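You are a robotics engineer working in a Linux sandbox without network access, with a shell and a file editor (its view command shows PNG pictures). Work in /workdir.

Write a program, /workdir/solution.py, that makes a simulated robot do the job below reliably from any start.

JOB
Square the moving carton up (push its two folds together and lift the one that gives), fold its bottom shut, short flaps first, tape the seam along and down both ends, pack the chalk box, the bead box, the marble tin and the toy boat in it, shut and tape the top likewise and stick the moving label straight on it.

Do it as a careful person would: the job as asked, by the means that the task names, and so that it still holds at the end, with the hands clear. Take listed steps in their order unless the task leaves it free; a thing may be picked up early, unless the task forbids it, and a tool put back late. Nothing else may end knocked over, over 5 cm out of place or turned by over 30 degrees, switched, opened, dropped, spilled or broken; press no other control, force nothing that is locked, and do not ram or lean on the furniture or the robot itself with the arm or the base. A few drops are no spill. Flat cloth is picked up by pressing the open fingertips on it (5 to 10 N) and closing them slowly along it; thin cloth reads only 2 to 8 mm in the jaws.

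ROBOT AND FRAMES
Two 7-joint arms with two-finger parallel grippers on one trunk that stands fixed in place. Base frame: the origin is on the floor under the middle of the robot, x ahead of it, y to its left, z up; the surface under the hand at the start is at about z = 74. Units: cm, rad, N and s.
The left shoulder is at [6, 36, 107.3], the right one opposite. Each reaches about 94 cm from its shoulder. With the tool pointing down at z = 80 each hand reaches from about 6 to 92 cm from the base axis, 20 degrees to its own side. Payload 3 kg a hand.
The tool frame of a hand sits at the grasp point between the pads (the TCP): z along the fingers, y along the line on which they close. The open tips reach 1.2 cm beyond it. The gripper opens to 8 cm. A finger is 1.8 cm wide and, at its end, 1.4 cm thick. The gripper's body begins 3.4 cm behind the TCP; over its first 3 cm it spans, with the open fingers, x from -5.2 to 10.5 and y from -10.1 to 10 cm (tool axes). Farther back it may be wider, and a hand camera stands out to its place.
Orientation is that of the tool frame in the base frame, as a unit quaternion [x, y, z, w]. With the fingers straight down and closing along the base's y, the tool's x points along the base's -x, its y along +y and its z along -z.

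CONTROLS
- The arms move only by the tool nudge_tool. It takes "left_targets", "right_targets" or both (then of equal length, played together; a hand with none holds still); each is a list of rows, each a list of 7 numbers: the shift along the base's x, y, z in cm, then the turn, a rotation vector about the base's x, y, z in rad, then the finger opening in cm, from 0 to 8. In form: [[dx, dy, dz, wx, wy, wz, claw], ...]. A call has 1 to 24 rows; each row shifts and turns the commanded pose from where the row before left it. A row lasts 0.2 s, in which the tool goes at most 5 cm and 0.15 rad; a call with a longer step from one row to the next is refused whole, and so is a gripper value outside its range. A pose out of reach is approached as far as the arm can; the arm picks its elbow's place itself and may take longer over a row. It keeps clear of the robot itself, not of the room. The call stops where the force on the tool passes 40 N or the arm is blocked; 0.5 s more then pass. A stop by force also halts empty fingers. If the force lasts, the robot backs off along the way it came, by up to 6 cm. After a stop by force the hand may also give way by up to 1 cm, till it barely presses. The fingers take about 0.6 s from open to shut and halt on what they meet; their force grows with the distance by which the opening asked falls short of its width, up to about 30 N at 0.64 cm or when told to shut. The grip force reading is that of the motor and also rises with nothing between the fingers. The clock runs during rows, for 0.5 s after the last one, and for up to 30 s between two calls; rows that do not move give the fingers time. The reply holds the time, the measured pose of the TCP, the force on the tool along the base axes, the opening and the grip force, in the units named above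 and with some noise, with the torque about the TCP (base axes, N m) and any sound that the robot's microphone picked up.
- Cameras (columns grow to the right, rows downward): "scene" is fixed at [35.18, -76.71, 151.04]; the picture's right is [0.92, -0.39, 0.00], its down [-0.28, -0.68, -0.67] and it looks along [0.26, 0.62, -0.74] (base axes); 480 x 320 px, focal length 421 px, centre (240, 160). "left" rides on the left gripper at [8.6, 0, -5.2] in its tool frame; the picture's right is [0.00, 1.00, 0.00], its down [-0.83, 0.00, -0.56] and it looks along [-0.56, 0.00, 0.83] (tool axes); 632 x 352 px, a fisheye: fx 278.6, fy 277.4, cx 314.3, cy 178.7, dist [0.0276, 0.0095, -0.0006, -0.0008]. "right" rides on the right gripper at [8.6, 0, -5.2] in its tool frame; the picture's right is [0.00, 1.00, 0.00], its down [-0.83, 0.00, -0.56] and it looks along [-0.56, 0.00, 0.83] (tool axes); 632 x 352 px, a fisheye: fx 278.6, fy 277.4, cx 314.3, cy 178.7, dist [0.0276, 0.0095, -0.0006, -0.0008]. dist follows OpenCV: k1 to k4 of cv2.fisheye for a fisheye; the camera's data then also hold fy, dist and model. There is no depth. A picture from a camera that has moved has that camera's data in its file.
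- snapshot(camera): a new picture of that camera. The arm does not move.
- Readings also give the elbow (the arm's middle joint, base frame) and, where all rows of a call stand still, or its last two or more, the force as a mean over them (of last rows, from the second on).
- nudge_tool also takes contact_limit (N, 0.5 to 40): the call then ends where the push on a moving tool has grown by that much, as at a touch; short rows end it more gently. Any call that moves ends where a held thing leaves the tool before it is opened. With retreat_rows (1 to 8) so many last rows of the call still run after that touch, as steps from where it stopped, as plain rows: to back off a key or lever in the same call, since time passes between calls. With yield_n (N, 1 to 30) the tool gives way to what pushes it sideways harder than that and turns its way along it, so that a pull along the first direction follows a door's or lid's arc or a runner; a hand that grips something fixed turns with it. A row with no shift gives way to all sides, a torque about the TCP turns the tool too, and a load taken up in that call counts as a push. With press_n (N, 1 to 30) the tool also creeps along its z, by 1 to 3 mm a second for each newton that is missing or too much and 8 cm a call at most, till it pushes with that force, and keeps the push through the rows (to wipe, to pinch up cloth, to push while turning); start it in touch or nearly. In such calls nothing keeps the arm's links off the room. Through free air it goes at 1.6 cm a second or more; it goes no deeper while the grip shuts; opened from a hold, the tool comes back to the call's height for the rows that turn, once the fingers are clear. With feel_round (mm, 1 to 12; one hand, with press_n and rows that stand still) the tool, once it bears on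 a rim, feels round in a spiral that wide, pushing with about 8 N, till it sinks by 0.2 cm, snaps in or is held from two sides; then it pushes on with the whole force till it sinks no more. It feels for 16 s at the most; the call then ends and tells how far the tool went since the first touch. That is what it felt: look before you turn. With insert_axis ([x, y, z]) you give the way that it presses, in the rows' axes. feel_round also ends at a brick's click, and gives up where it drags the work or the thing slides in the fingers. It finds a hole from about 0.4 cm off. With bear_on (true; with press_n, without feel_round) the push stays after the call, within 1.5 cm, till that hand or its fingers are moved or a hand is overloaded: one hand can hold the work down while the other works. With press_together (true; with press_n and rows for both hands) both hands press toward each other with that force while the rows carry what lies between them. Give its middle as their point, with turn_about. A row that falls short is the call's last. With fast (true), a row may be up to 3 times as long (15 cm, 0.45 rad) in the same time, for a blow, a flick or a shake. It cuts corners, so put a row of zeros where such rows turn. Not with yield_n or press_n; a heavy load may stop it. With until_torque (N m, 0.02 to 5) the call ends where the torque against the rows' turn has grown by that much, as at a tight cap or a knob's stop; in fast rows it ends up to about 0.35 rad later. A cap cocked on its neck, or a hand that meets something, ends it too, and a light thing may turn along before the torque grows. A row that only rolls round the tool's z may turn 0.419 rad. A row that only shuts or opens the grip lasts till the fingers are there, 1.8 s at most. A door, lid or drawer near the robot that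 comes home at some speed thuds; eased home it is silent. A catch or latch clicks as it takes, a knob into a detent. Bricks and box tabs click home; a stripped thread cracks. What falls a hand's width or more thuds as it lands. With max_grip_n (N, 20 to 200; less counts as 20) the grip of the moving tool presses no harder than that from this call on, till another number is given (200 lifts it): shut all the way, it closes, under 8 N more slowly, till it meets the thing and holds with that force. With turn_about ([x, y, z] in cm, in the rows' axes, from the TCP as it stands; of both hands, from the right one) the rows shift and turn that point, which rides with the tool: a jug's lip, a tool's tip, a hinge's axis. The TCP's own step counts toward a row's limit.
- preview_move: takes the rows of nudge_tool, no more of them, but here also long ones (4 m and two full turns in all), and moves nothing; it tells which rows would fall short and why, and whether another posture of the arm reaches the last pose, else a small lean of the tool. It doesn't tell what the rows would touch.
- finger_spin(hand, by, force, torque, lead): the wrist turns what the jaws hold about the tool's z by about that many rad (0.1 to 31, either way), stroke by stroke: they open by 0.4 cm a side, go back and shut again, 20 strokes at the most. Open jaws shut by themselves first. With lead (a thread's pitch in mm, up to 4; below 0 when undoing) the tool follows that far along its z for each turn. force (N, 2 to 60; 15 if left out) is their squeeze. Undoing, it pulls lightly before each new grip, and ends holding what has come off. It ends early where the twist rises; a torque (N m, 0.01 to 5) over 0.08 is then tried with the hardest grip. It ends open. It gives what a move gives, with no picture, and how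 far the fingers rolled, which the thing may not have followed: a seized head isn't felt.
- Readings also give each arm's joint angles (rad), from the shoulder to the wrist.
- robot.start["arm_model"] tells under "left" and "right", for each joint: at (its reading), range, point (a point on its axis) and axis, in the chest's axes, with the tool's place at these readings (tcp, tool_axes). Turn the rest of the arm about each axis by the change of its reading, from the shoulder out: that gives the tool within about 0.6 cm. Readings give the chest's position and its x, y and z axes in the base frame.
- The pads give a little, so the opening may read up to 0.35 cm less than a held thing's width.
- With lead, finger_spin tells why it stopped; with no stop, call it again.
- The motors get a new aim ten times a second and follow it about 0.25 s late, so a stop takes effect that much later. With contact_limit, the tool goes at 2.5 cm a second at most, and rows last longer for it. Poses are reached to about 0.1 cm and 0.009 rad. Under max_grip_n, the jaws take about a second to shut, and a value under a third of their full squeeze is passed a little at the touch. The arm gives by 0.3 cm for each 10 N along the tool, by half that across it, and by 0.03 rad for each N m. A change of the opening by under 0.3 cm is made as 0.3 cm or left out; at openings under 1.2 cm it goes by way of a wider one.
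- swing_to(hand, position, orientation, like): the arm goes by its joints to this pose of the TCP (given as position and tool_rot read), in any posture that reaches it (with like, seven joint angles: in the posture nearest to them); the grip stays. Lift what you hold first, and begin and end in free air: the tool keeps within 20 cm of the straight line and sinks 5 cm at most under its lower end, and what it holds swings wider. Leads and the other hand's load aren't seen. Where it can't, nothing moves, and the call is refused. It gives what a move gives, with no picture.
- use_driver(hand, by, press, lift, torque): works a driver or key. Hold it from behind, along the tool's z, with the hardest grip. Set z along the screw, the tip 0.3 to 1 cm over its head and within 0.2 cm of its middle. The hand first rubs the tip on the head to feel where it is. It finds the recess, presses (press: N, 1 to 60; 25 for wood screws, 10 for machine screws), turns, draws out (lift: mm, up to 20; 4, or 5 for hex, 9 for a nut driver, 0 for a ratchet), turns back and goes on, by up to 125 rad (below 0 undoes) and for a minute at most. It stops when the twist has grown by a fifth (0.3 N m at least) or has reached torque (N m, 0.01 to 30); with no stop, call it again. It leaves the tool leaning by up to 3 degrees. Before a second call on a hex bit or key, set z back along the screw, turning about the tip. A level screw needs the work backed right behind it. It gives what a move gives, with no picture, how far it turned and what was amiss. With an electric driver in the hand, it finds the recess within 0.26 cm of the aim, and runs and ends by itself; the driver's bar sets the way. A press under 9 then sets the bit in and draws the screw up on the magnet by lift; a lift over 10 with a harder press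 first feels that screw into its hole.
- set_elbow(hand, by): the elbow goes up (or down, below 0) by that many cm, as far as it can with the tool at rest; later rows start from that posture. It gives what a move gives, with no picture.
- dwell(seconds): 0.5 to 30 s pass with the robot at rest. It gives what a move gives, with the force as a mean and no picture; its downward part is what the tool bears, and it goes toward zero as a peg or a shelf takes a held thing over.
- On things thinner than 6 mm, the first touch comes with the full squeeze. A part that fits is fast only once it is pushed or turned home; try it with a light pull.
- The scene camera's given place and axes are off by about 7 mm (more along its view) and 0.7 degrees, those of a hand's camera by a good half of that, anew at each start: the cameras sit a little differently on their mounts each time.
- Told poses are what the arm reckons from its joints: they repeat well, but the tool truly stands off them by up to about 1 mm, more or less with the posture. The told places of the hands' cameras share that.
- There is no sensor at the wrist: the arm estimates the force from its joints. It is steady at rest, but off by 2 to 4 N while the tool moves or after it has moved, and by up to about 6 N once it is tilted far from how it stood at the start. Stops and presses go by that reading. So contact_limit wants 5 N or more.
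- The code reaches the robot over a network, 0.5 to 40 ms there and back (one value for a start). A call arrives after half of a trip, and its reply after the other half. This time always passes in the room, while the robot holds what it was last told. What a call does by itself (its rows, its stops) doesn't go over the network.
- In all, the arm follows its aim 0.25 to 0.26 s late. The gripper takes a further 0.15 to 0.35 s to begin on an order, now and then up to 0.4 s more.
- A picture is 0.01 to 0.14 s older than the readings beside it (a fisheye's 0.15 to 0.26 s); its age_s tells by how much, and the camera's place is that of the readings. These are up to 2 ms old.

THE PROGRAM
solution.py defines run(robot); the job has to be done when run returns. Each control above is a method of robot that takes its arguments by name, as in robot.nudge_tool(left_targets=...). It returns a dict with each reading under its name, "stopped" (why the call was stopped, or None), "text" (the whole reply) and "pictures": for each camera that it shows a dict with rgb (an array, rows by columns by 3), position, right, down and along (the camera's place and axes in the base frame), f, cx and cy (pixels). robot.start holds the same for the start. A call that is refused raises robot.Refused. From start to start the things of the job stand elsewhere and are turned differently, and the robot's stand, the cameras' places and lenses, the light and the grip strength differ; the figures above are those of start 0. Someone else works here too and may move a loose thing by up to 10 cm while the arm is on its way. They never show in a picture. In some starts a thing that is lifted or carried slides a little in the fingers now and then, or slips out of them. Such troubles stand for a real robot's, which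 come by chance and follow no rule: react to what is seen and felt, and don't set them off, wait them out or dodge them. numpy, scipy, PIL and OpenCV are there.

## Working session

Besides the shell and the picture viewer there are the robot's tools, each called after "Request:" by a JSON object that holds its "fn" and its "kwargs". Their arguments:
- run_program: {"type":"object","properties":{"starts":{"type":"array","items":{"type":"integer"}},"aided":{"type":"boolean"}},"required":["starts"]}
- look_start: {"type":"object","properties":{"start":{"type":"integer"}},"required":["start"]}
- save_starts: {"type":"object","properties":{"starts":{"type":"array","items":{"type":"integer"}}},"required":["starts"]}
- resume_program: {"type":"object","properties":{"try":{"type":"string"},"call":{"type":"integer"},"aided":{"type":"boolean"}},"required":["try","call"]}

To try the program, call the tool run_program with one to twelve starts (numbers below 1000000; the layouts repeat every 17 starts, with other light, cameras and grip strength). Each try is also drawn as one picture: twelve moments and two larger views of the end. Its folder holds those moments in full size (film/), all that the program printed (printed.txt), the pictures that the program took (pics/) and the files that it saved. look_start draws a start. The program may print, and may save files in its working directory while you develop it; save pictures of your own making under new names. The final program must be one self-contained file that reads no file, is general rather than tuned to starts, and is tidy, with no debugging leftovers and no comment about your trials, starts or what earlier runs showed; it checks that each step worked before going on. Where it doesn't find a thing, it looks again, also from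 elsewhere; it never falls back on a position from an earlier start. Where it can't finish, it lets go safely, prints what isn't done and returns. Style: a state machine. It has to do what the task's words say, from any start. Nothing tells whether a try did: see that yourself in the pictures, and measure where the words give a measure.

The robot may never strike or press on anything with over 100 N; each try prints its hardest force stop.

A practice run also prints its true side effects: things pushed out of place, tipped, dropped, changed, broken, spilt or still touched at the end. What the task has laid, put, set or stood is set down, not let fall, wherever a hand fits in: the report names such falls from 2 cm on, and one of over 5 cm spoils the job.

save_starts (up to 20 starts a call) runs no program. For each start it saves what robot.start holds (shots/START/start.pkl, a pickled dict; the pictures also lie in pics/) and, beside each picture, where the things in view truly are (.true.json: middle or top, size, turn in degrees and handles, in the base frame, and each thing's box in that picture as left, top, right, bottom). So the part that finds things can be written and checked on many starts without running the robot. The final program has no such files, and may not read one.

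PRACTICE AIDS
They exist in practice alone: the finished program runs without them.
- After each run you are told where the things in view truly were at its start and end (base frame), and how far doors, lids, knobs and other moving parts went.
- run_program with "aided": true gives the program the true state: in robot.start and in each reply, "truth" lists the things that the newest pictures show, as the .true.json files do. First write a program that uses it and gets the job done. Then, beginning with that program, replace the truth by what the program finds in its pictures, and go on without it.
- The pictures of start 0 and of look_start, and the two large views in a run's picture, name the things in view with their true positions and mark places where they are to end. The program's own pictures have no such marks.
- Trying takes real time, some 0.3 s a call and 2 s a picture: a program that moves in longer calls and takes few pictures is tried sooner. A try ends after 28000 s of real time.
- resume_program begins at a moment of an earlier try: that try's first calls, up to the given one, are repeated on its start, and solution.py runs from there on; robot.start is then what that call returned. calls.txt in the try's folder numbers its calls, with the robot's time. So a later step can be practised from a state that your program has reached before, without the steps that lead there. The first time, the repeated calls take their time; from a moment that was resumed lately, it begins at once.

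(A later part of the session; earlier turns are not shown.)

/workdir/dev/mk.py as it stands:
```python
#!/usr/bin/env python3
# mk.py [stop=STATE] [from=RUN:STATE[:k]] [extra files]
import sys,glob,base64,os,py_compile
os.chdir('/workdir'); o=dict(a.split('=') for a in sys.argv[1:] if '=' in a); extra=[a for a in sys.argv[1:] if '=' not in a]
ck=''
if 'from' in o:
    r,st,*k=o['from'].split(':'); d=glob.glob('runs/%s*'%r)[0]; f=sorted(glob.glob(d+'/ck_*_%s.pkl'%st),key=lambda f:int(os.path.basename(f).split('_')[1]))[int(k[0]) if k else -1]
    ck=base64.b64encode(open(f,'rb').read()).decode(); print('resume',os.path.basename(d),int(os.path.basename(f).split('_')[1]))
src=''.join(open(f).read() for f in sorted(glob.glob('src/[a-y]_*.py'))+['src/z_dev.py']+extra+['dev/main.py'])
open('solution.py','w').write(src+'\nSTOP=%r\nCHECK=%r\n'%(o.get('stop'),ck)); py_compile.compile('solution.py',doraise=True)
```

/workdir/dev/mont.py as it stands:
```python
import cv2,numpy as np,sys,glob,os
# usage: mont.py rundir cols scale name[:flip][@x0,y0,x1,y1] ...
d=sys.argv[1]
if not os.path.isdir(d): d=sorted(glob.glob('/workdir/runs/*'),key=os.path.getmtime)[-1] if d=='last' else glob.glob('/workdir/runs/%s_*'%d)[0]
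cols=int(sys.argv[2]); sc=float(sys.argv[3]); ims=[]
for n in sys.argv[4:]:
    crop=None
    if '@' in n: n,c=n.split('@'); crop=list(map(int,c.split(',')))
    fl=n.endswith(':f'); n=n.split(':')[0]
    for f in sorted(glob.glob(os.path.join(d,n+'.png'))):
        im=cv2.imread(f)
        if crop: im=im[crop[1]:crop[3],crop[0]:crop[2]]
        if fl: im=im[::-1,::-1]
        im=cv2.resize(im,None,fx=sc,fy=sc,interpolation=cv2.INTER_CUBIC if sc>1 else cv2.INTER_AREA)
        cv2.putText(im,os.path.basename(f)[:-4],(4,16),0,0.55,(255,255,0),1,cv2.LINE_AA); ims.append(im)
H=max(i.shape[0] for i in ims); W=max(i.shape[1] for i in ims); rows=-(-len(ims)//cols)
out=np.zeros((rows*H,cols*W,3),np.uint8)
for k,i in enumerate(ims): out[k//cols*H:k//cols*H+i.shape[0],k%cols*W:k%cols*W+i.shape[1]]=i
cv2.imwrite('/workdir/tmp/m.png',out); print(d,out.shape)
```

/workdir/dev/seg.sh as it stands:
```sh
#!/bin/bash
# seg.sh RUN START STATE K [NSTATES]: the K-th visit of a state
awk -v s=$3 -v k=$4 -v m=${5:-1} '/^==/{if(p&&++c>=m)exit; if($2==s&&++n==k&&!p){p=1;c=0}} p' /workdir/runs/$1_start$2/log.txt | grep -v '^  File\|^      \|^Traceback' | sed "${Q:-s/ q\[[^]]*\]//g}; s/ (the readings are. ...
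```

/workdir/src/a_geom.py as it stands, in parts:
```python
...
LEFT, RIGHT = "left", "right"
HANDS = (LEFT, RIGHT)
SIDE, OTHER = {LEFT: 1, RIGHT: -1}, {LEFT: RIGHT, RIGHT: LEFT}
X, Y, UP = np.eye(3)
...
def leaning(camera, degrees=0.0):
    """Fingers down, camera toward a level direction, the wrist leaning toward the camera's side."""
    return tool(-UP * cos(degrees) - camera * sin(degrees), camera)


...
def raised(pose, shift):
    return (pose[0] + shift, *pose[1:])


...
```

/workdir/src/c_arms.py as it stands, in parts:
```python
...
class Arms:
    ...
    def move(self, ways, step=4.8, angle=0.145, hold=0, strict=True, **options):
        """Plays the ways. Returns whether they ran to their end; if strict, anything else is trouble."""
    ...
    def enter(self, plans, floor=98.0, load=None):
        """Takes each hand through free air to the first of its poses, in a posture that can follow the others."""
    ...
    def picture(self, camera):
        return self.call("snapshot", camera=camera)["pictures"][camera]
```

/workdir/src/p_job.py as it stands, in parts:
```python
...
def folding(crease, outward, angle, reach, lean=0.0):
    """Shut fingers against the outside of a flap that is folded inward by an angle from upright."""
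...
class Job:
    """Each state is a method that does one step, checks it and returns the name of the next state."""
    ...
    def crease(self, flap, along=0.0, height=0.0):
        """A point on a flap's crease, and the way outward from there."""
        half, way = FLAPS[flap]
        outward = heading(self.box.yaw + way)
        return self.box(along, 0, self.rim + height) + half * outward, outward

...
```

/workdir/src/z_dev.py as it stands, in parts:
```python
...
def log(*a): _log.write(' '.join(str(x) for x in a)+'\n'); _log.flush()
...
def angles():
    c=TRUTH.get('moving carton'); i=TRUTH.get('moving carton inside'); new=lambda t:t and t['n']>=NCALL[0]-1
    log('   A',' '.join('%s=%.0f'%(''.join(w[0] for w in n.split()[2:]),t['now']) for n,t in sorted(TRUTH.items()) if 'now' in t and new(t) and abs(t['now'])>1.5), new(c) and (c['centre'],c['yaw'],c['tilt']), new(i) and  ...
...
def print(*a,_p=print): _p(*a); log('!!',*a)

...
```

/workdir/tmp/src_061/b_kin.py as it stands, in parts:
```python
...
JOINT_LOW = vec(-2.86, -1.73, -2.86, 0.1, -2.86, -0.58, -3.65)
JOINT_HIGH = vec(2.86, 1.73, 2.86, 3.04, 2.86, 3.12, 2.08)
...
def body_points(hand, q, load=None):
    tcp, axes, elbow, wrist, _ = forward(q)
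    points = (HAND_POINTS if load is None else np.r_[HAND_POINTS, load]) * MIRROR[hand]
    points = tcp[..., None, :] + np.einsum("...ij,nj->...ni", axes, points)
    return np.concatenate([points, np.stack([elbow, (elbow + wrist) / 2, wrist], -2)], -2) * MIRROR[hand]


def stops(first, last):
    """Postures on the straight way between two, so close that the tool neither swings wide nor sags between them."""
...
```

```bash
cd /workdir && cat src/b_kin.py | sed -n 1,129p; Q='s/ F\[[^]]*\]//g' dev/seg.sh 066 54 turn_over 1 1 | cut -d' ' -f1,3- | head -9
```

```text
# ---------------------------------------------------------------- arm kinematics (the left arm mirrors the right)

JOINT_LOW = vec(-2.86, -1.73, -2.86, 0.1, -2.86, -0.58, -3.65)
JOINT_HIGH = vec(2.86, 1.73, 2.86, 3.04, 2.86, 3.12, 2.08)
SHOULDER = vec(6, -36, 107.3)
UPPER_ARM, FOREARM, WRIST = vec(8.25, 0, 31.6), vec(-8.25, 0, 38.4), vec(-8.8, 0, 20.7)
MIRROR = {LEFT: vec(1, -1, 1), RIGHT: vec(1, 1, 1)}
HAND_POINTS = np.array([[0, 0, 1.2], [0, 10, -3.4], [0, -10, -3.4], [11, 0, -5], [0, 0, -14]])


def mirrored(hand, pose):
    m = MIRROR[hand]
    return pose[0] * m, pose[1] * np.outer(m, m)


def about_z(q):
    c, s, o = np.cos(q), np.sin(q), np.zeros_like(q)
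    return np.moveaxis(np.array([[c, -s, o], [s, c, o], [o, o, o + 1]]), (0, 1), (-2, -1))


def about_y(q):
    c, s, o = np.cos(q), np.sin(q), np.zeros_like(q)
    return np.moveaxis(np.array([[c, o, s], [o, o + 1, o], [-s, o, c]]), (0, 1), (-2, -1))


def forward(q):
    """Tool position and orientation, elbow, wrist and link orientations of the right arm."""
    links = [about_z(q[..., 0])]
    for i, about in enumerate((about_y, about_z, about_y, about_z, about_y, about_z), 1):
        links.append(links[-1] @ about(q[..., i]))
    elbow = SHOULDER + links[2] @ UPPER_ARM
    wrist = elbow + links[3] @ FOREARM
    return wrist + links[5] @ WRIST, links[6], elbow, wrist, links


def postures(hand, pose, samples=160):
    """The postures that reach a pose with the second joint positive, over the range of the last joint."""
    p, axes = mirrored(hand, pose)
    q7 = np.linspace(JOINT_LOW[6], JOINT_HIGH[6], samples)
    link6 = axes @ about_z(-q7)
    wrist = p - SHOULDER - link6 @ WRIST
    upper, fore = np.linalg.norm(UPPER_ARM), np.linalg.norm(FOREARM)
    found = []
    with np.errstate(invalid="ignore", divide="ignore"):
        q4 = 0.467 + np.arccos(((wrist ** 2).sum(1) - upper ** 2 - fore ** 2) / (2 * upper * fore))
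        in4, in6 = about_y(-q4) @ UPPER_ARM + FOREARM, np.einsum("nji,nj->ni", link6, wrist)
        roll = np.arcsin(-in6[:, 1] / in4[:, 0])
        for q5 in (roll, (2 * np.pi - roll) % (2 * np.pi) - np.pi):
            q6 = np.arctan2(in4[:, 0] * np.cos(q5), in4[:, 2]) - np.arctan2(in6[:, 0], in6[:, 2])
            q6 = (q6 + 2) % (2 * np.pi) - 2
            m = link6 @ about_y(-q6) @ about_z(-q5) @ about_y(-q4)
            found.append(np.stack([np.arctan2(m[:, 1, 2], m[:, 0, 2]), np.arccos(m[:, 2, 2]),
                                   np.arctan2(m[:, 2, 1], -m[:, 2, 0]), q4, q5, q6, q7], 1))
        q = np.concatenate(found)
        return q[((q > JOINT_LOW) & (q < JOINT_HIGH)).all(1)]


def ease(q):
    """How far a posture is from the joints' ends, the table, the other arm's base and an upright upper arm."""
    _, _, elbow, wrist, _ = forward(q)
    other_base = np.linalg.norm(wrist[..., :2] - vec(6, 36), axis=-1)
    return np.minimum.reduce([np.minimum(q - JOINT_LOW, JOINT_HIGH - q).min(-1), (elbow[..., 2] - 96) / 30,
                              (wrist[..., 2] - 83) / 20, (other_base - 18) / 20, (-14 - elbow[..., 1]) / 30,
                              q[..., 1] - 0.1])


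def follow(hand, q, poses):
    """The least ease on the way, and the last posture, of arms that follow poses with the least joint motion."""
    worst = ease(q)
    for pose in dense(poses, 3, 0.12):
        p, axes = mirrored(hand, pose)
        for last in (False, False, True):
            tcp, now, elbow, wrist, links = forward(q)
            error = np.c_[(p - tcp) / 30, Rotation.from_matrix(axes @ now.transpose(0, 2, 1)).as_rotvec()]
            if last:
                worst = np.minimum(worst, ease(q) - 20 * np.linalg.norm(error, axis=1))
                break
            axis = np.stack([link[..., 1 if i % 2 else 2] for i, link in enumerate(links)], 1)
            origin = np.stack([elbow * 0 + SHOULDER] * 3 + [elbow, wrist, wrist, tcp], 1)
            jt = np.concatenate([np.cross(axis, tcp[:, None] - origin) / 30, axis], 2)
            q = q + (jt @ np.linalg.solve(jt.transpose(0, 2, 1) @ jt + 1e-4 * np.eye(6), error[..., None]))[..., 0]
    return worst, q


def best_ease(hand, poses):
    choices = postures(hand, poses[0], 60)
    return follow(hand, choices, poses)[0].max() if len(choices) else -np.inf


def body_points(hand, q, load=None):
    tcp, axes, elbow, wrist, _ = forward(q)
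    points = (HAND_POINTS if load is None else np.r_[HAND_POINTS, load]) * MIRROR[hand]
    points = tcp[..., None, :] + np.einsum("...ij,nj->...ni", axes, points)
    return np.concatenate([points, np.stack([elbow, (elbow + wrist) / 2, wrist], -2)], -2) * MIRROR[hand]


def stops(first, last):
    """Postures on the straight way between two, so close that the tool neither swings wide nor sags between them."""
    tcp = forward(np.linspace(first, last, 11))[0]
    wide = np.linalg.norm(tcp - np.linspace(tcp[0], tcp[-1], 11), axis=1).max()
    if wide < 14 and tcp[:, 2].min() > min(tcp[0, 2], tcp[-1, 2]) - 3 and np.abs(last - first).max() < 2.5:
        return [last]
    return stops(first, (first + last) / 2) + stops((first + last) / 2, last)


def joint_path(hand, poses, link=0.3):
    """One posture for each of closely spaced poses, where the elbow and wrist may shift freely on the way."""
    found = [postures(hand, pose, 240) for pose in poses]
    if not all(len(q) for q in found):
        return None
    stage = np.concatenate([np.full(len(q), i) for i, q in enumerate(found)])
    q = np.concatenate(found)
    room = ease(q)
    pairs = cKDTree(np.c_[q, stage * link * 0.6]).query_pairs(link * 1.2, output_type="ndarray")
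    pairs = pairs[(np.abs(np.diff(stage[pairs], axis=1))[:, 0] <= 1) & (room[pairs].min(1) > 0.03)]
    cost = (np.linalg.norm(q[pairs[:, 0]] - q[pairs[:, 1]], axis=1) + 0.02) * (1 + (0.3 / room[pairs].min(1)) ** 2)
    total, before, _ = dijkstra(coo_matrix((cost, pairs.T), (len(q),) * 2), False, np.flatnonzero(stage == 0),
                                return_predecessors=True, min_only=True)
    ends = np.flatnonzero(stage == len(poses) - 1)
    node = ends[np.argmin(total[ends])]
    if not np.isfinite(total[node]):
        return None
    path = {}
    while node >= 0:
        path[stage[node]] = q[node]
        node = before[node]
    return [path[i] for i in range(len(poses))]


== 204 280s
#206 L[49.3 20.2 109.2] o8.0 q[-1.7 0.7 2.2 2.4 -0.6 1.1 0.0] R[66.3 -12.5 109.2] o8.0 q[-0.6 0.9 1.5 1.5 -0.8 1.5 -1.6] 
#207 sw L[46.0 4.2 94.1] o8.0 q[-0.2 0.3 0.8 2.1 -0.2 1.1 -0.2] 
#208 sw L[39.3 -13.2 119.0] o8.0 q[1.1 0.0 -0.2 1.8 0.2 1.2 -0.4] 
#209 sw L[40.4 -1.7 93.0] o7.8 q[2.0 0.3 -1.3 2.3 1.0 0.9 -1.0] 
#210 sw L[44.0 17.8 102.0] o8.0 q[2.6 0.8 -2.1 2.8 1.8 0.8 -1.6] 
#211 L[44.0 17.7 101.8] o8.0 q[2.6 0.8 -2.1 2.8 1.8 0.8 -1.6] 
#214 R[71.5 -10.4 101.8] o8.0 q[-0.3 1.3 1.4 0.8 -0.5 1.8 -1.8] 
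#215 L[44.0 16.5 101.6] o8.0 q[2.6 0.8 -2.1 2.8 1.8 0.8 -1.6] R[71.4 -9.3 101.5] o8.0 q[-0.3 1.3 1.4 0.8 -0.5 1.8 -1.8] 
```

```bash
cd /workdir && cat > tmp/r.py <<'E'
exec(open('/workdir/dev/lib.py').read())
import re,time
def plan(hand,now,goal,other,floor,load,weight,rounds,attempt=0):
    rng=np.random.default_rng(attempt); via=(now+goal)/2
    for spread in rounds:
        vias=np.clip(via+rng.normal(size=(400,7))*np.linspace(0,spread,400)[:,None],JOINT_LOW+.1,JOINT_HIGH-.1)
        share=np.linspace(0,1,12)[:,None,None]
        points=body_points(hand,np.concatenate([now+share*(vias-now),vias+share*(goal-vias)]),load)
        apart=np.linalg.norm(points[...,None,:]-other,axis=-1).min(-1)
        room=np.stack([points[...,2]-floor,apart-16,np.hypot(points[...,0],points[...,1])-22],-1)
        lack=np.maximum(0,np.minimum(0,np.minimum(room[0],room[-1]))-room).max((0,2,3))
        travel=np.linalg.norm(np.diff(points[:,:,0],axis=0),axis=-1).sum(0)
        b=np.argmin(weight*lack+np.linalg.norm(vias-now,axis=1)+np.linalg.norm(goal-vias,axis=1)+.03*travel); via=vias[b]
    return lack[b],travel[b],len(stops(now,via)+stops(via,goal)),points[:,b,:,2].min()
cases=[]
for d in sorted(glob.glob('runs/066*')):
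    q={}; run=None
    for l in open(d+'/log.txt'):
        if l.startswith('=='): s=l.split()[1]
        ms=re.findall(r'([LR])\[[^\]]*\] F\[[^\]]*\] o\S+ q\[([^\]]*)\]',l)
        sw=' sw ' in l
        if run and not(sw and ms[0][0]==run[0]):
            if len(q)==2 and np.abs(run[1]-q[run[0]]).max()>1.5 and run[2] not in('tape','aim_gun','return_gun'): cases.append((d[-2:],run[2],run[0],run[1],q[run[0]],q['LR'[run[0]=='L']]))
            run=None
        if sw and not run and ms[0][0] in q: run=(ms[0][0],q[ms[0][0]],s)
        for h,v in ms: q[h]=np.array(v.split(),float)
print(len(cases)); res=[]
for st,s,h,a,b,o in cases:
    hand={'L':LEFT,'R':RIGHT}[h]; other=body_points(OTHER[hand],o)
    r=[plan(hand,a,b,other,98,None,*k) for k in ((1,(1.2,)),(4,(1.5,.8,.4)))]
    if r[0][0]>1.5: print(st,s,h,*['lack %.1f trav %.0f n %d z %.0f |'%x for x in r])
E
time python3 tmp/r.py
```

```text
41
53 turn_over L lack 1.7 trav 117 n 5 z 96 | lack 0.0 trav 119 n 5 z 97 |
54 turn_over L lack 5.8 trav 109 n 4 z 97 | lack 0.0 trav 192 n 6 z 97 |
54 turn_over L lack 1.6 trav 131 n 4 z 95 | lack 0.0 trav 175 n 5 z 96 |
real	0m8.138s
user	0m7.409s
sys	0m0.798s
```

```bash
cd /workdir && cat dev/ed.py; for d in runs/06[16]_start*; do awk -v d=${d:5:3}${d: -2} '/^==/{p=s; s=$2} s=="hold_shut" && p=="fold_long" && / L\[/ {match($0,/F\[[^]]*\]/); split(substr($0,RSTART+2,RLENGTH-3),f," "); if (f[3]>2.5) printf "%s ",f[3]} /^== take_gun/{printf "| "} END{print d}' $d/log.txt | tr -s '| ' | sed 's/\(| \)\+/| /g'; done; ls runs/066_start53 | grep -A6 '^125_' | head; python3 dev/mont.py runs/066_start53 2 0.8 '14[0-9]_check_open_*' '12[0-9]_fold_long_*'
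```

```text
def sub(f,a,b,n=1):
    f='/workdir/src/'+f+'.py'; s=open(f).read(); assert s.count(a)>=1,(f,a); open(f,'w').write(s.replace(a,b) if n==0 else s.replace(a,b,n))
def cut(f,a,b,new):
    f='/workdir/src/'+f+'.py'; s=open(f).read(); i=s.index(a); j=s.index(b,i) if b else len(s); open(f,'w').write(s[:i]+new+s[j:])
def add(f,new):
    open('/workdir/src/'+f+'.py','a').write(new)
| 06143
| 06144
| 06145
| 06146
| 06147
| 06148
| 06149
| 06150
5.1 8.9 | 3.8 8.6 | 06651
06652
35.2 7.9 5.6 10.9 | 2.7 9.5 | 06653
3.0 10.4 | 6.2 | 06654
125_fold_long_r.pkl
125_fold_long_r.png
1266_return_gun_r.pkl
1266_return_gun_r.png
1273_return_gun_r.pkl
1273_return_gun_r.png
1277_check_seam_l.pkl
1277_check_seam_l.png
runs/066_start53 (564, 1012, 3)
```

View /workdir/tmp/m.png

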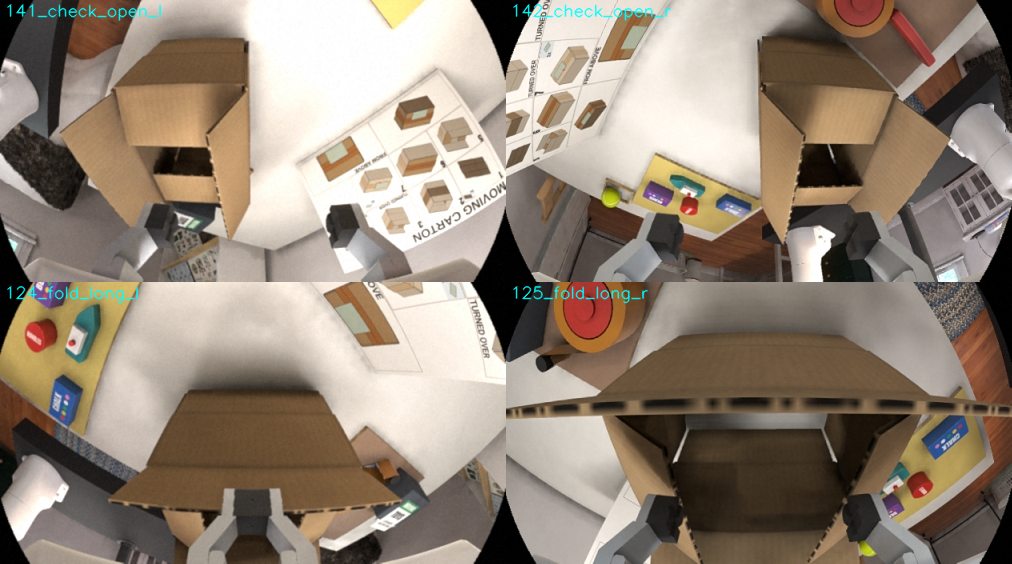

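```bash
cd /workdir && dev/seg.sh 066 53 check_open 3 1 | grep 'fit\|  A' | tail -2; dev/seg.sh 066 53 fold_long 2 1 | cut -d' ' -f1,3- | tail -9;  dev/seg.sh 066 51 fold_long 1 1 | cut -d' ' -f1,3- | tail -6; dev/seg.sh 066 53 check_open 10 1 | grep 'fit\|  A' | tail -2; grep -c . runs/066_start53/calls.txt; grep -n 'put_back' runs/066_start53/log.txt
```

```text
   fit [51.7 -9.0 127.3 87.2 -22.2 60.5 24.4 56.9] 0.90
   A bbf=24 bw=93 fbf=-24 lbf=78 lw=87 rbf=88 rw=87 ([45.3, -13.4, 86.6], -52.0, 90) [51.4, -8.8, 91.1]
  confirm carton [57.8 -4.0 126.6 88.5 -23.6 64.9 17.2 60.2]
  fit [57.7 -3.9 126.6 89.3 -24.5 65.2 18.9 60.3] 0.73
  A bbf=16 bw=91 fbf=-24 lbf=77 lw=89 rbf=83 rw=89 ([51.7, -8.5, 86.6], -53.0, 90) [57.8, -3.9, 91.1]
#173 L[66.8 2.6 98.9] F[0.1 -0.1 0.9] o0.0 R[54.5 -6.5 92.4] F[3.3 1.1 5.5] o7.9 
#174 L[60.8 -1.8 95.6] F[6.3 3.3 2.4] o0.0 
#175 R[50.5 -17.6 97.9] F[2.3 -0.6 2.1] o0.0 
#176 L[60.3 -2.2 93.8] F[-0.5 -0.5 11.7] o0.0 
#177 R[59.2 -11.2 93.4] F[1.2 -2.7 8.2] o0.0 
#178 L[58.8 6.7 106.3] F[1.0 -1.1 0.6] o0.0 
#124 L[70.1 -4.9 98.0] F[-2.7 1.6 -0.6] o0.0 R[54.3 -14.0 92.5] F[-0.8 -2.1 5.5] o8.0 
#125 L[61.1 -10.1 95.6] F[4.3 3.8 -0.1] o0.0 
#126 R[49.1 -24.6 98.0] F[0.8 -2.3 0.8] o0.0 
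#127 L[60.7 -10.5 93.8] F[-4.0 -0.5 8.2] o0.0 
#128 R[58.6 -19.2 93.6] F[-1.8 -4.0 7.0] o0.0 
#129 L[60.2 -1.4 106.3] F[0.2 0.3 -0.5] o0.0 
   fit [54.2 -6.8 125.8 92.2 -64.5 57.8 7.8 55.3] 0.85
   A btf=-65 bw=92 ftf=6 ltf=86 lw=88 rbf=90 rtf=56 rw=88 ([60.4, -2.2, 79.4], -54.0, 91) [54.2, -6.6, 74.9]
1436
151:== put_back 142 185s
714:== put_back 615 813s
```

```bash
cd /workdir && cat > dev/x_fold.py <<'E'
def _fl(self):
    arms, box = self.arms, self.box
    flap, along = {LEFT: 2, RIGHT: 0}, {LEFT: 0, RIGHT: -6.5}
    first = {hand: min(0, self.flaps[flap[hand]]) - 3 for hand in HANDS}
    def at(hand, angle):
        return folding(*self.crease(flap[hand], along[hand]), angle, np.interp(angle, [0, 60, 100], [6, 4.5, 4]), np.interp(angle, [0, 60], [0, 28]))
    def beside(hand, height):
        return raised(at(hand, first[hand]), height * UP - 2 * SIDE[hand] * box.b)
    def holding(height):
        return box(0, 4.3, self.rim + 1.2 + height), leaning(box.b), 8
    def see(): arms.picture(RIGHT); angles()
    arms.enter({LEFT: [beside(LEFT, 12), at(LEFT, 0), at(LEFT, 92)], RIGHT: [holding(14), at(RIGHT, 92)]})
    arms.move({LEFT: [beside(LEFT, 3)], RIGHT: [holding(5)]})
    arms.move({LEFT: [beside(LEFT, 0)], RIGHT: [holding(-0.5)]}, step=1.2); see()
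    for angle in (-20,-8,4,16,28,40,52,65):
        arms.move({LEFT: [at(LEFT, angle)],RIGHT:[holding(-.5)]}, step=1.2); log(angle); see()
    arms.move({RIGHT: [raised(arms.aim[RIGHT], 3.5 * UP)]}, step=3); see()
    arms.move({RIGHT: [holding(11)]}, step=3); see()
    return None
Job.fold_long=_fl
E
python3 dev/mk.py from=066_start53:fold_long:0 dev/x_fold.py
```

```text
resume 066_start53 119
```

Request:
{"fn": "resume_program", "kwargs": {"try": "066_start53", "call": 119, "aided": true}}

```text
start 53: the program ran to its end; ended at 167 s after 26 calls; force stops 0; side effects: carton back bottom is still touched; picture: runs/067_start53/film.png
truly, at the start (base frame, cm): moving carton middle [48.2, 5.6, 74.2], turned -72.0 degrees; chalk box middle [42.5, 29.0, 76.4], turned -4.0 degrees; moving carton inside top [43.9, 4.2, 81.8], turned -72.0 degrees; bead box middle [63.6, 37.4, 76.8], turned -4.0 degrees; marble tin middle [53.4, 37.1, 76.8], turned -91.0 degrees; toy boat middle [58.1, 28.5, 77.0], turned -5.0 degrees; moving label middle [63.1, -44.9, 82.6], turned -87.0 degrees; small yellow play board middle [52.1, 38.6, 74.5], turned -91.0 degrees; moving carton left top flap middle [55.2, 11.6, 74.8], turned to 0.0 degrees (shut 90.0, open 0.0); red tape gun middle [55.0, -29.0, 78.0], turned 3.0 degrees; moving carton left wall middle [47.1, 8.9, 74.8], turned to 2.0 degrees (shut 90.0, open 0.0); moving carton back top flap middle [61.3, -5.9, 75.1], turned to 0.0 degrees (shut 90.0, open 0.0); moving carton right wall middle [53.9, -12.0, 74.4], turned to 2.0 degrees (shut 90.0, open 0.0); moving carton front top flap middle [56.6, 8.3, 74.2], turned to 0.0 degrees (shut 90.0, open 0.0); moving carton back wall middle [52.8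, -8.7, 75.1], turned to 178.0 degrees (shut 90.0, open 0.0); tennis ball middle [77.0, 51.8, 77.3], turned 83.0 degrees
truly, at the end (base frame, cm): moving carton middle [49.7, -10.2, 86.6], turned -54.0 degrees; chalk box middle [42.5, 29.0, 76.4], turned -4.0 degrees; moving carton inside top [55.9, -5.7, 91.1], turned -54.0 degrees; bead box middle [63.6, 37.4, 76.8], turned -4.0 degrees; marble tin middle [53.4, 37.1, 76.8], turned -91.0 degrees; toy boat middle [58.1, 28.5, 77.0], turned -5.0 degrees; moving label middle [63.1, -44.9, 82.6], turned -87.0 degrees; moving carton back bottom flap middle [60.3, -3.3, 94.3], turned to 46.6 degrees (shut 90.0, open 0.0); moving carton back wall middle [62.5, -1.7, 86.6], turned to 92.6 degrees (shut 90.0, open 0.0); moving carton right bottom flap middle [60.6, -11.8, 91.4], turned to 88.6 degrees (shut 90.0, open 0.0); moving carton left bottom flap middle [51.6, -0.1, 91.7], turned to 84.3 degrees (shut 90.0, open 0.0); moving carton front bottom flap middle [48.7, -11.0, 95.3], turned to -20.6 degrees (shut 90.0, open 0.0); moving carton right wall middle [62.7, -15.0, 86.6], turned to 87.4 degrees (shut 90.0, open 0.0); moving carton left wall middle [49.5, 3.1, 86.6], turned to 87.4 degrees (shut 90.0, open 0.0); moving carton back top flap middle [62.5, -1.7, 77.8], turned to -0.2 degrees (shut 90.0, open 0.0); moving carton right top flap middle [62.7, -15.0, 78.2], turned to -0.2 degrees (shut 90.0, open 0.0)
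truly, parts that move: moving carton left top flap turns from 90 (shut) to 0 (open) degrees: 0 at the start, 0 to 0 on the way, 0 at the end; moving carton left wall turns from 90 (shut) to 0 (open) degrees: 2 at the start, 2 to 103.1 on the way, 87.4 at the end; moving carton back top flap turns from 90 (shut) to 0 (open) degrees: 0 at the start, -0.2 to 2.3 on the way, -0.2 at the end; moving carton right wall turns from 90 (shut) to 0 (open) degrees: 2 at the start, 2 to 103.1 on the way, 87.4 at the end; moving carton front top flap turns from 90 (shut) to 0 (open) degrees: 0 at the start, -0.6 to 8.9 on the way, 2.3 at the end; moving carton back wall turns from 90 (shut) to 0 (open) degrees: 178 at the start, 76.9 to 178 on the way, 92.6 at the end; moving carton right bottom flap turns from 90 (shut) to 0 (open) degrees: -0 at the start, -1.4 to 107.7 on the way, 88.6 at the end; moving carton back bottom flap turns from 90 (shut) to 0 (open) degrees: 0 at the start, -32.6 to 54.7 on the way, 46.6 at the end
```

```bash
cd /workdir; dev/seg.sh 067 53 fold_long 1 | cut -c1-150; python3 dev/mont.py runs/067_start53 3 0.6 '1[234]*_fold_long_*'
```

```text
== fold_long 119 153s
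#122 156s L[69.3 3.7 109.9] F[-0.5 -1.8 -0.1] o0.0 R[54.8 -7.0 106.8] F[1.3 -1.7 -1.0] o8.0 
#123 157s L[69.3 3.8 101.0] F[-0.1 -0.6 -0.9] o0.0 R[54.7 -6.9 97.9] F[0.7 0.1 2.3] o8.0 
#124 158s L[69.4 3.8 98.0] F[-0.3 0.0 0.1] o0.0 R[54.9 -6.8 93.4] F[2.0 -3.3 27.5] o8.0 
   A bbf=-24 bw=93 fbf=-24 lbf=84 lw=87 rbf=84 rw=87 ([51.9, -8.7, 86.6], -53.0, 90) [58.1, -4.1, 91.1]
#126 159s L[67.2 2.1 98.4] F[1.3 1.5 -0.5] o0.0 R[54.8 -6.9 92.4] F[1.9 0.7 3.2] o8.0 
-20
   A bbf=-18 bw=93 fbf=-24 lbf=93 lw=87 rbf=93 rw=87 ([51.8, -8.8, 86.6], -53.0, 90) [57.9, -4.2, 91.1]
#128 160s L[65.9 1.2 98.7] F[0.7 0.8 -1.6] o0.0 R[54.8 -7.0 92.4] F[1.5 0.0 3.3] o8.0 
-8
   A bbf=-7 bw=93 fbf=-24 lbf=93 lw=87 rbf=93 rw=87 ([51.8, -8.8, 86.6], -53.0, 90) [57.9, -4.2, 91.1]
#130 161s L[64.8 0.4 98.8] F[3.5 1.8 0.0] o0.0 R[54.7 -7.0 92.4] F[0.5 -0.9 3.9] o8.0 
4
   A bbf=4 bw=93 fbf=-24 lbf=93 lw=87 rbf=93 rw=87 ([51.7, -8.8, 86.6], -53.0, 90) [57.9, -4.2, 91.1]
#132 162s L[64.0 -0.2 98.4] F[3.0 3.2 2.0] o0.0 R[54.7 -7.0 92.4] F[0.8 -1.0 3.7] o8.0 
16
   A bbf=16 bw=93 fbf=-24 lbf=93 lw=87 rbf=93 rw=87 ([51.7, -8.9, 86.6], -53.0, 90) [57.8, -4.2, 91.1]
#134 163s L[63.3 -0.7 97.7] F[3.7 3.7 4.5] o0.0 R[54.7 -7.0 92.4] F[0.7 -2.1 4.0] o8.0 
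28
   A bbf=26 bw=93 fbf=-24 lbf=93 lw=87 rbf=93 rw=87 ([51.7, -8.9, 86.6], -53.0, 90) [57.8, -4.2, 91.1]
#136 164s L[62.8 -1.1 97.0] F[3.6 1.5 8.3] o0.0 R[54.7 -7.0 92.4] F[0.8 -0.1 4.5] o8.0 
40
   A bbf=37 bw=93 fbf=-24 lbf=93 lw=87 rbf=93 rw=87 ([51.7, -8.9, 86.6], -53.0, 90) [57.8, -4.2, 91.1]
#138 164s L[62.4 -1.4 96.0] F[0.8 2.9 9.4] o0.0 R[54.7 -7.0 92.4] F[0.6 -0.9 4.6] o8.0 
52
   A bbf=48 bw=93 fbf=-24 lbf=93 lw=87 rbf=93 rw=87 ([51.7, -8.9, 86.6], -53.0, 90) [57.8, -4.2, 91.1]
#140 165s L[61.0 -2.5 95.5] F[4.9 3.2 4.1] o0.0 R[54.7 -7.0 92.4] F[-1.1 -1.7 4.5] o8.0 
65
   A bbf=55 bw=93 fbf=-21 ftf=9 lbf=93 lw=87 rbf=93 rw=87 ([50.8, -9.6, 86.6], -53.0, 89) [56.8, -5.0, 91.1]
#142 166s R[54.7 -6.9 95.8] F[-0.7 -0.5 -1.1] o8.0 
   A bbf=45 bw=93 fbf=-21 ftf=2 lbf=84 lw=87 rbf=89 rw=87 ([49.8, -10.2, 86.6], -54.0, 90) [56.0, -5.6, 91.1]
#144 167s R[54.8 -6.9 103.9] F[1.5 0.4 -0.4] o8.0 
   A bbf=47 bw=93 fbf=-21 lbf=84 lw=87 rbf=89 rw=87 ([49.7, -10.2, 86.6], -54.0, 90) [55.9, -5.7, 91.1]
runs/067_start53 (844, 1137, 3)
```

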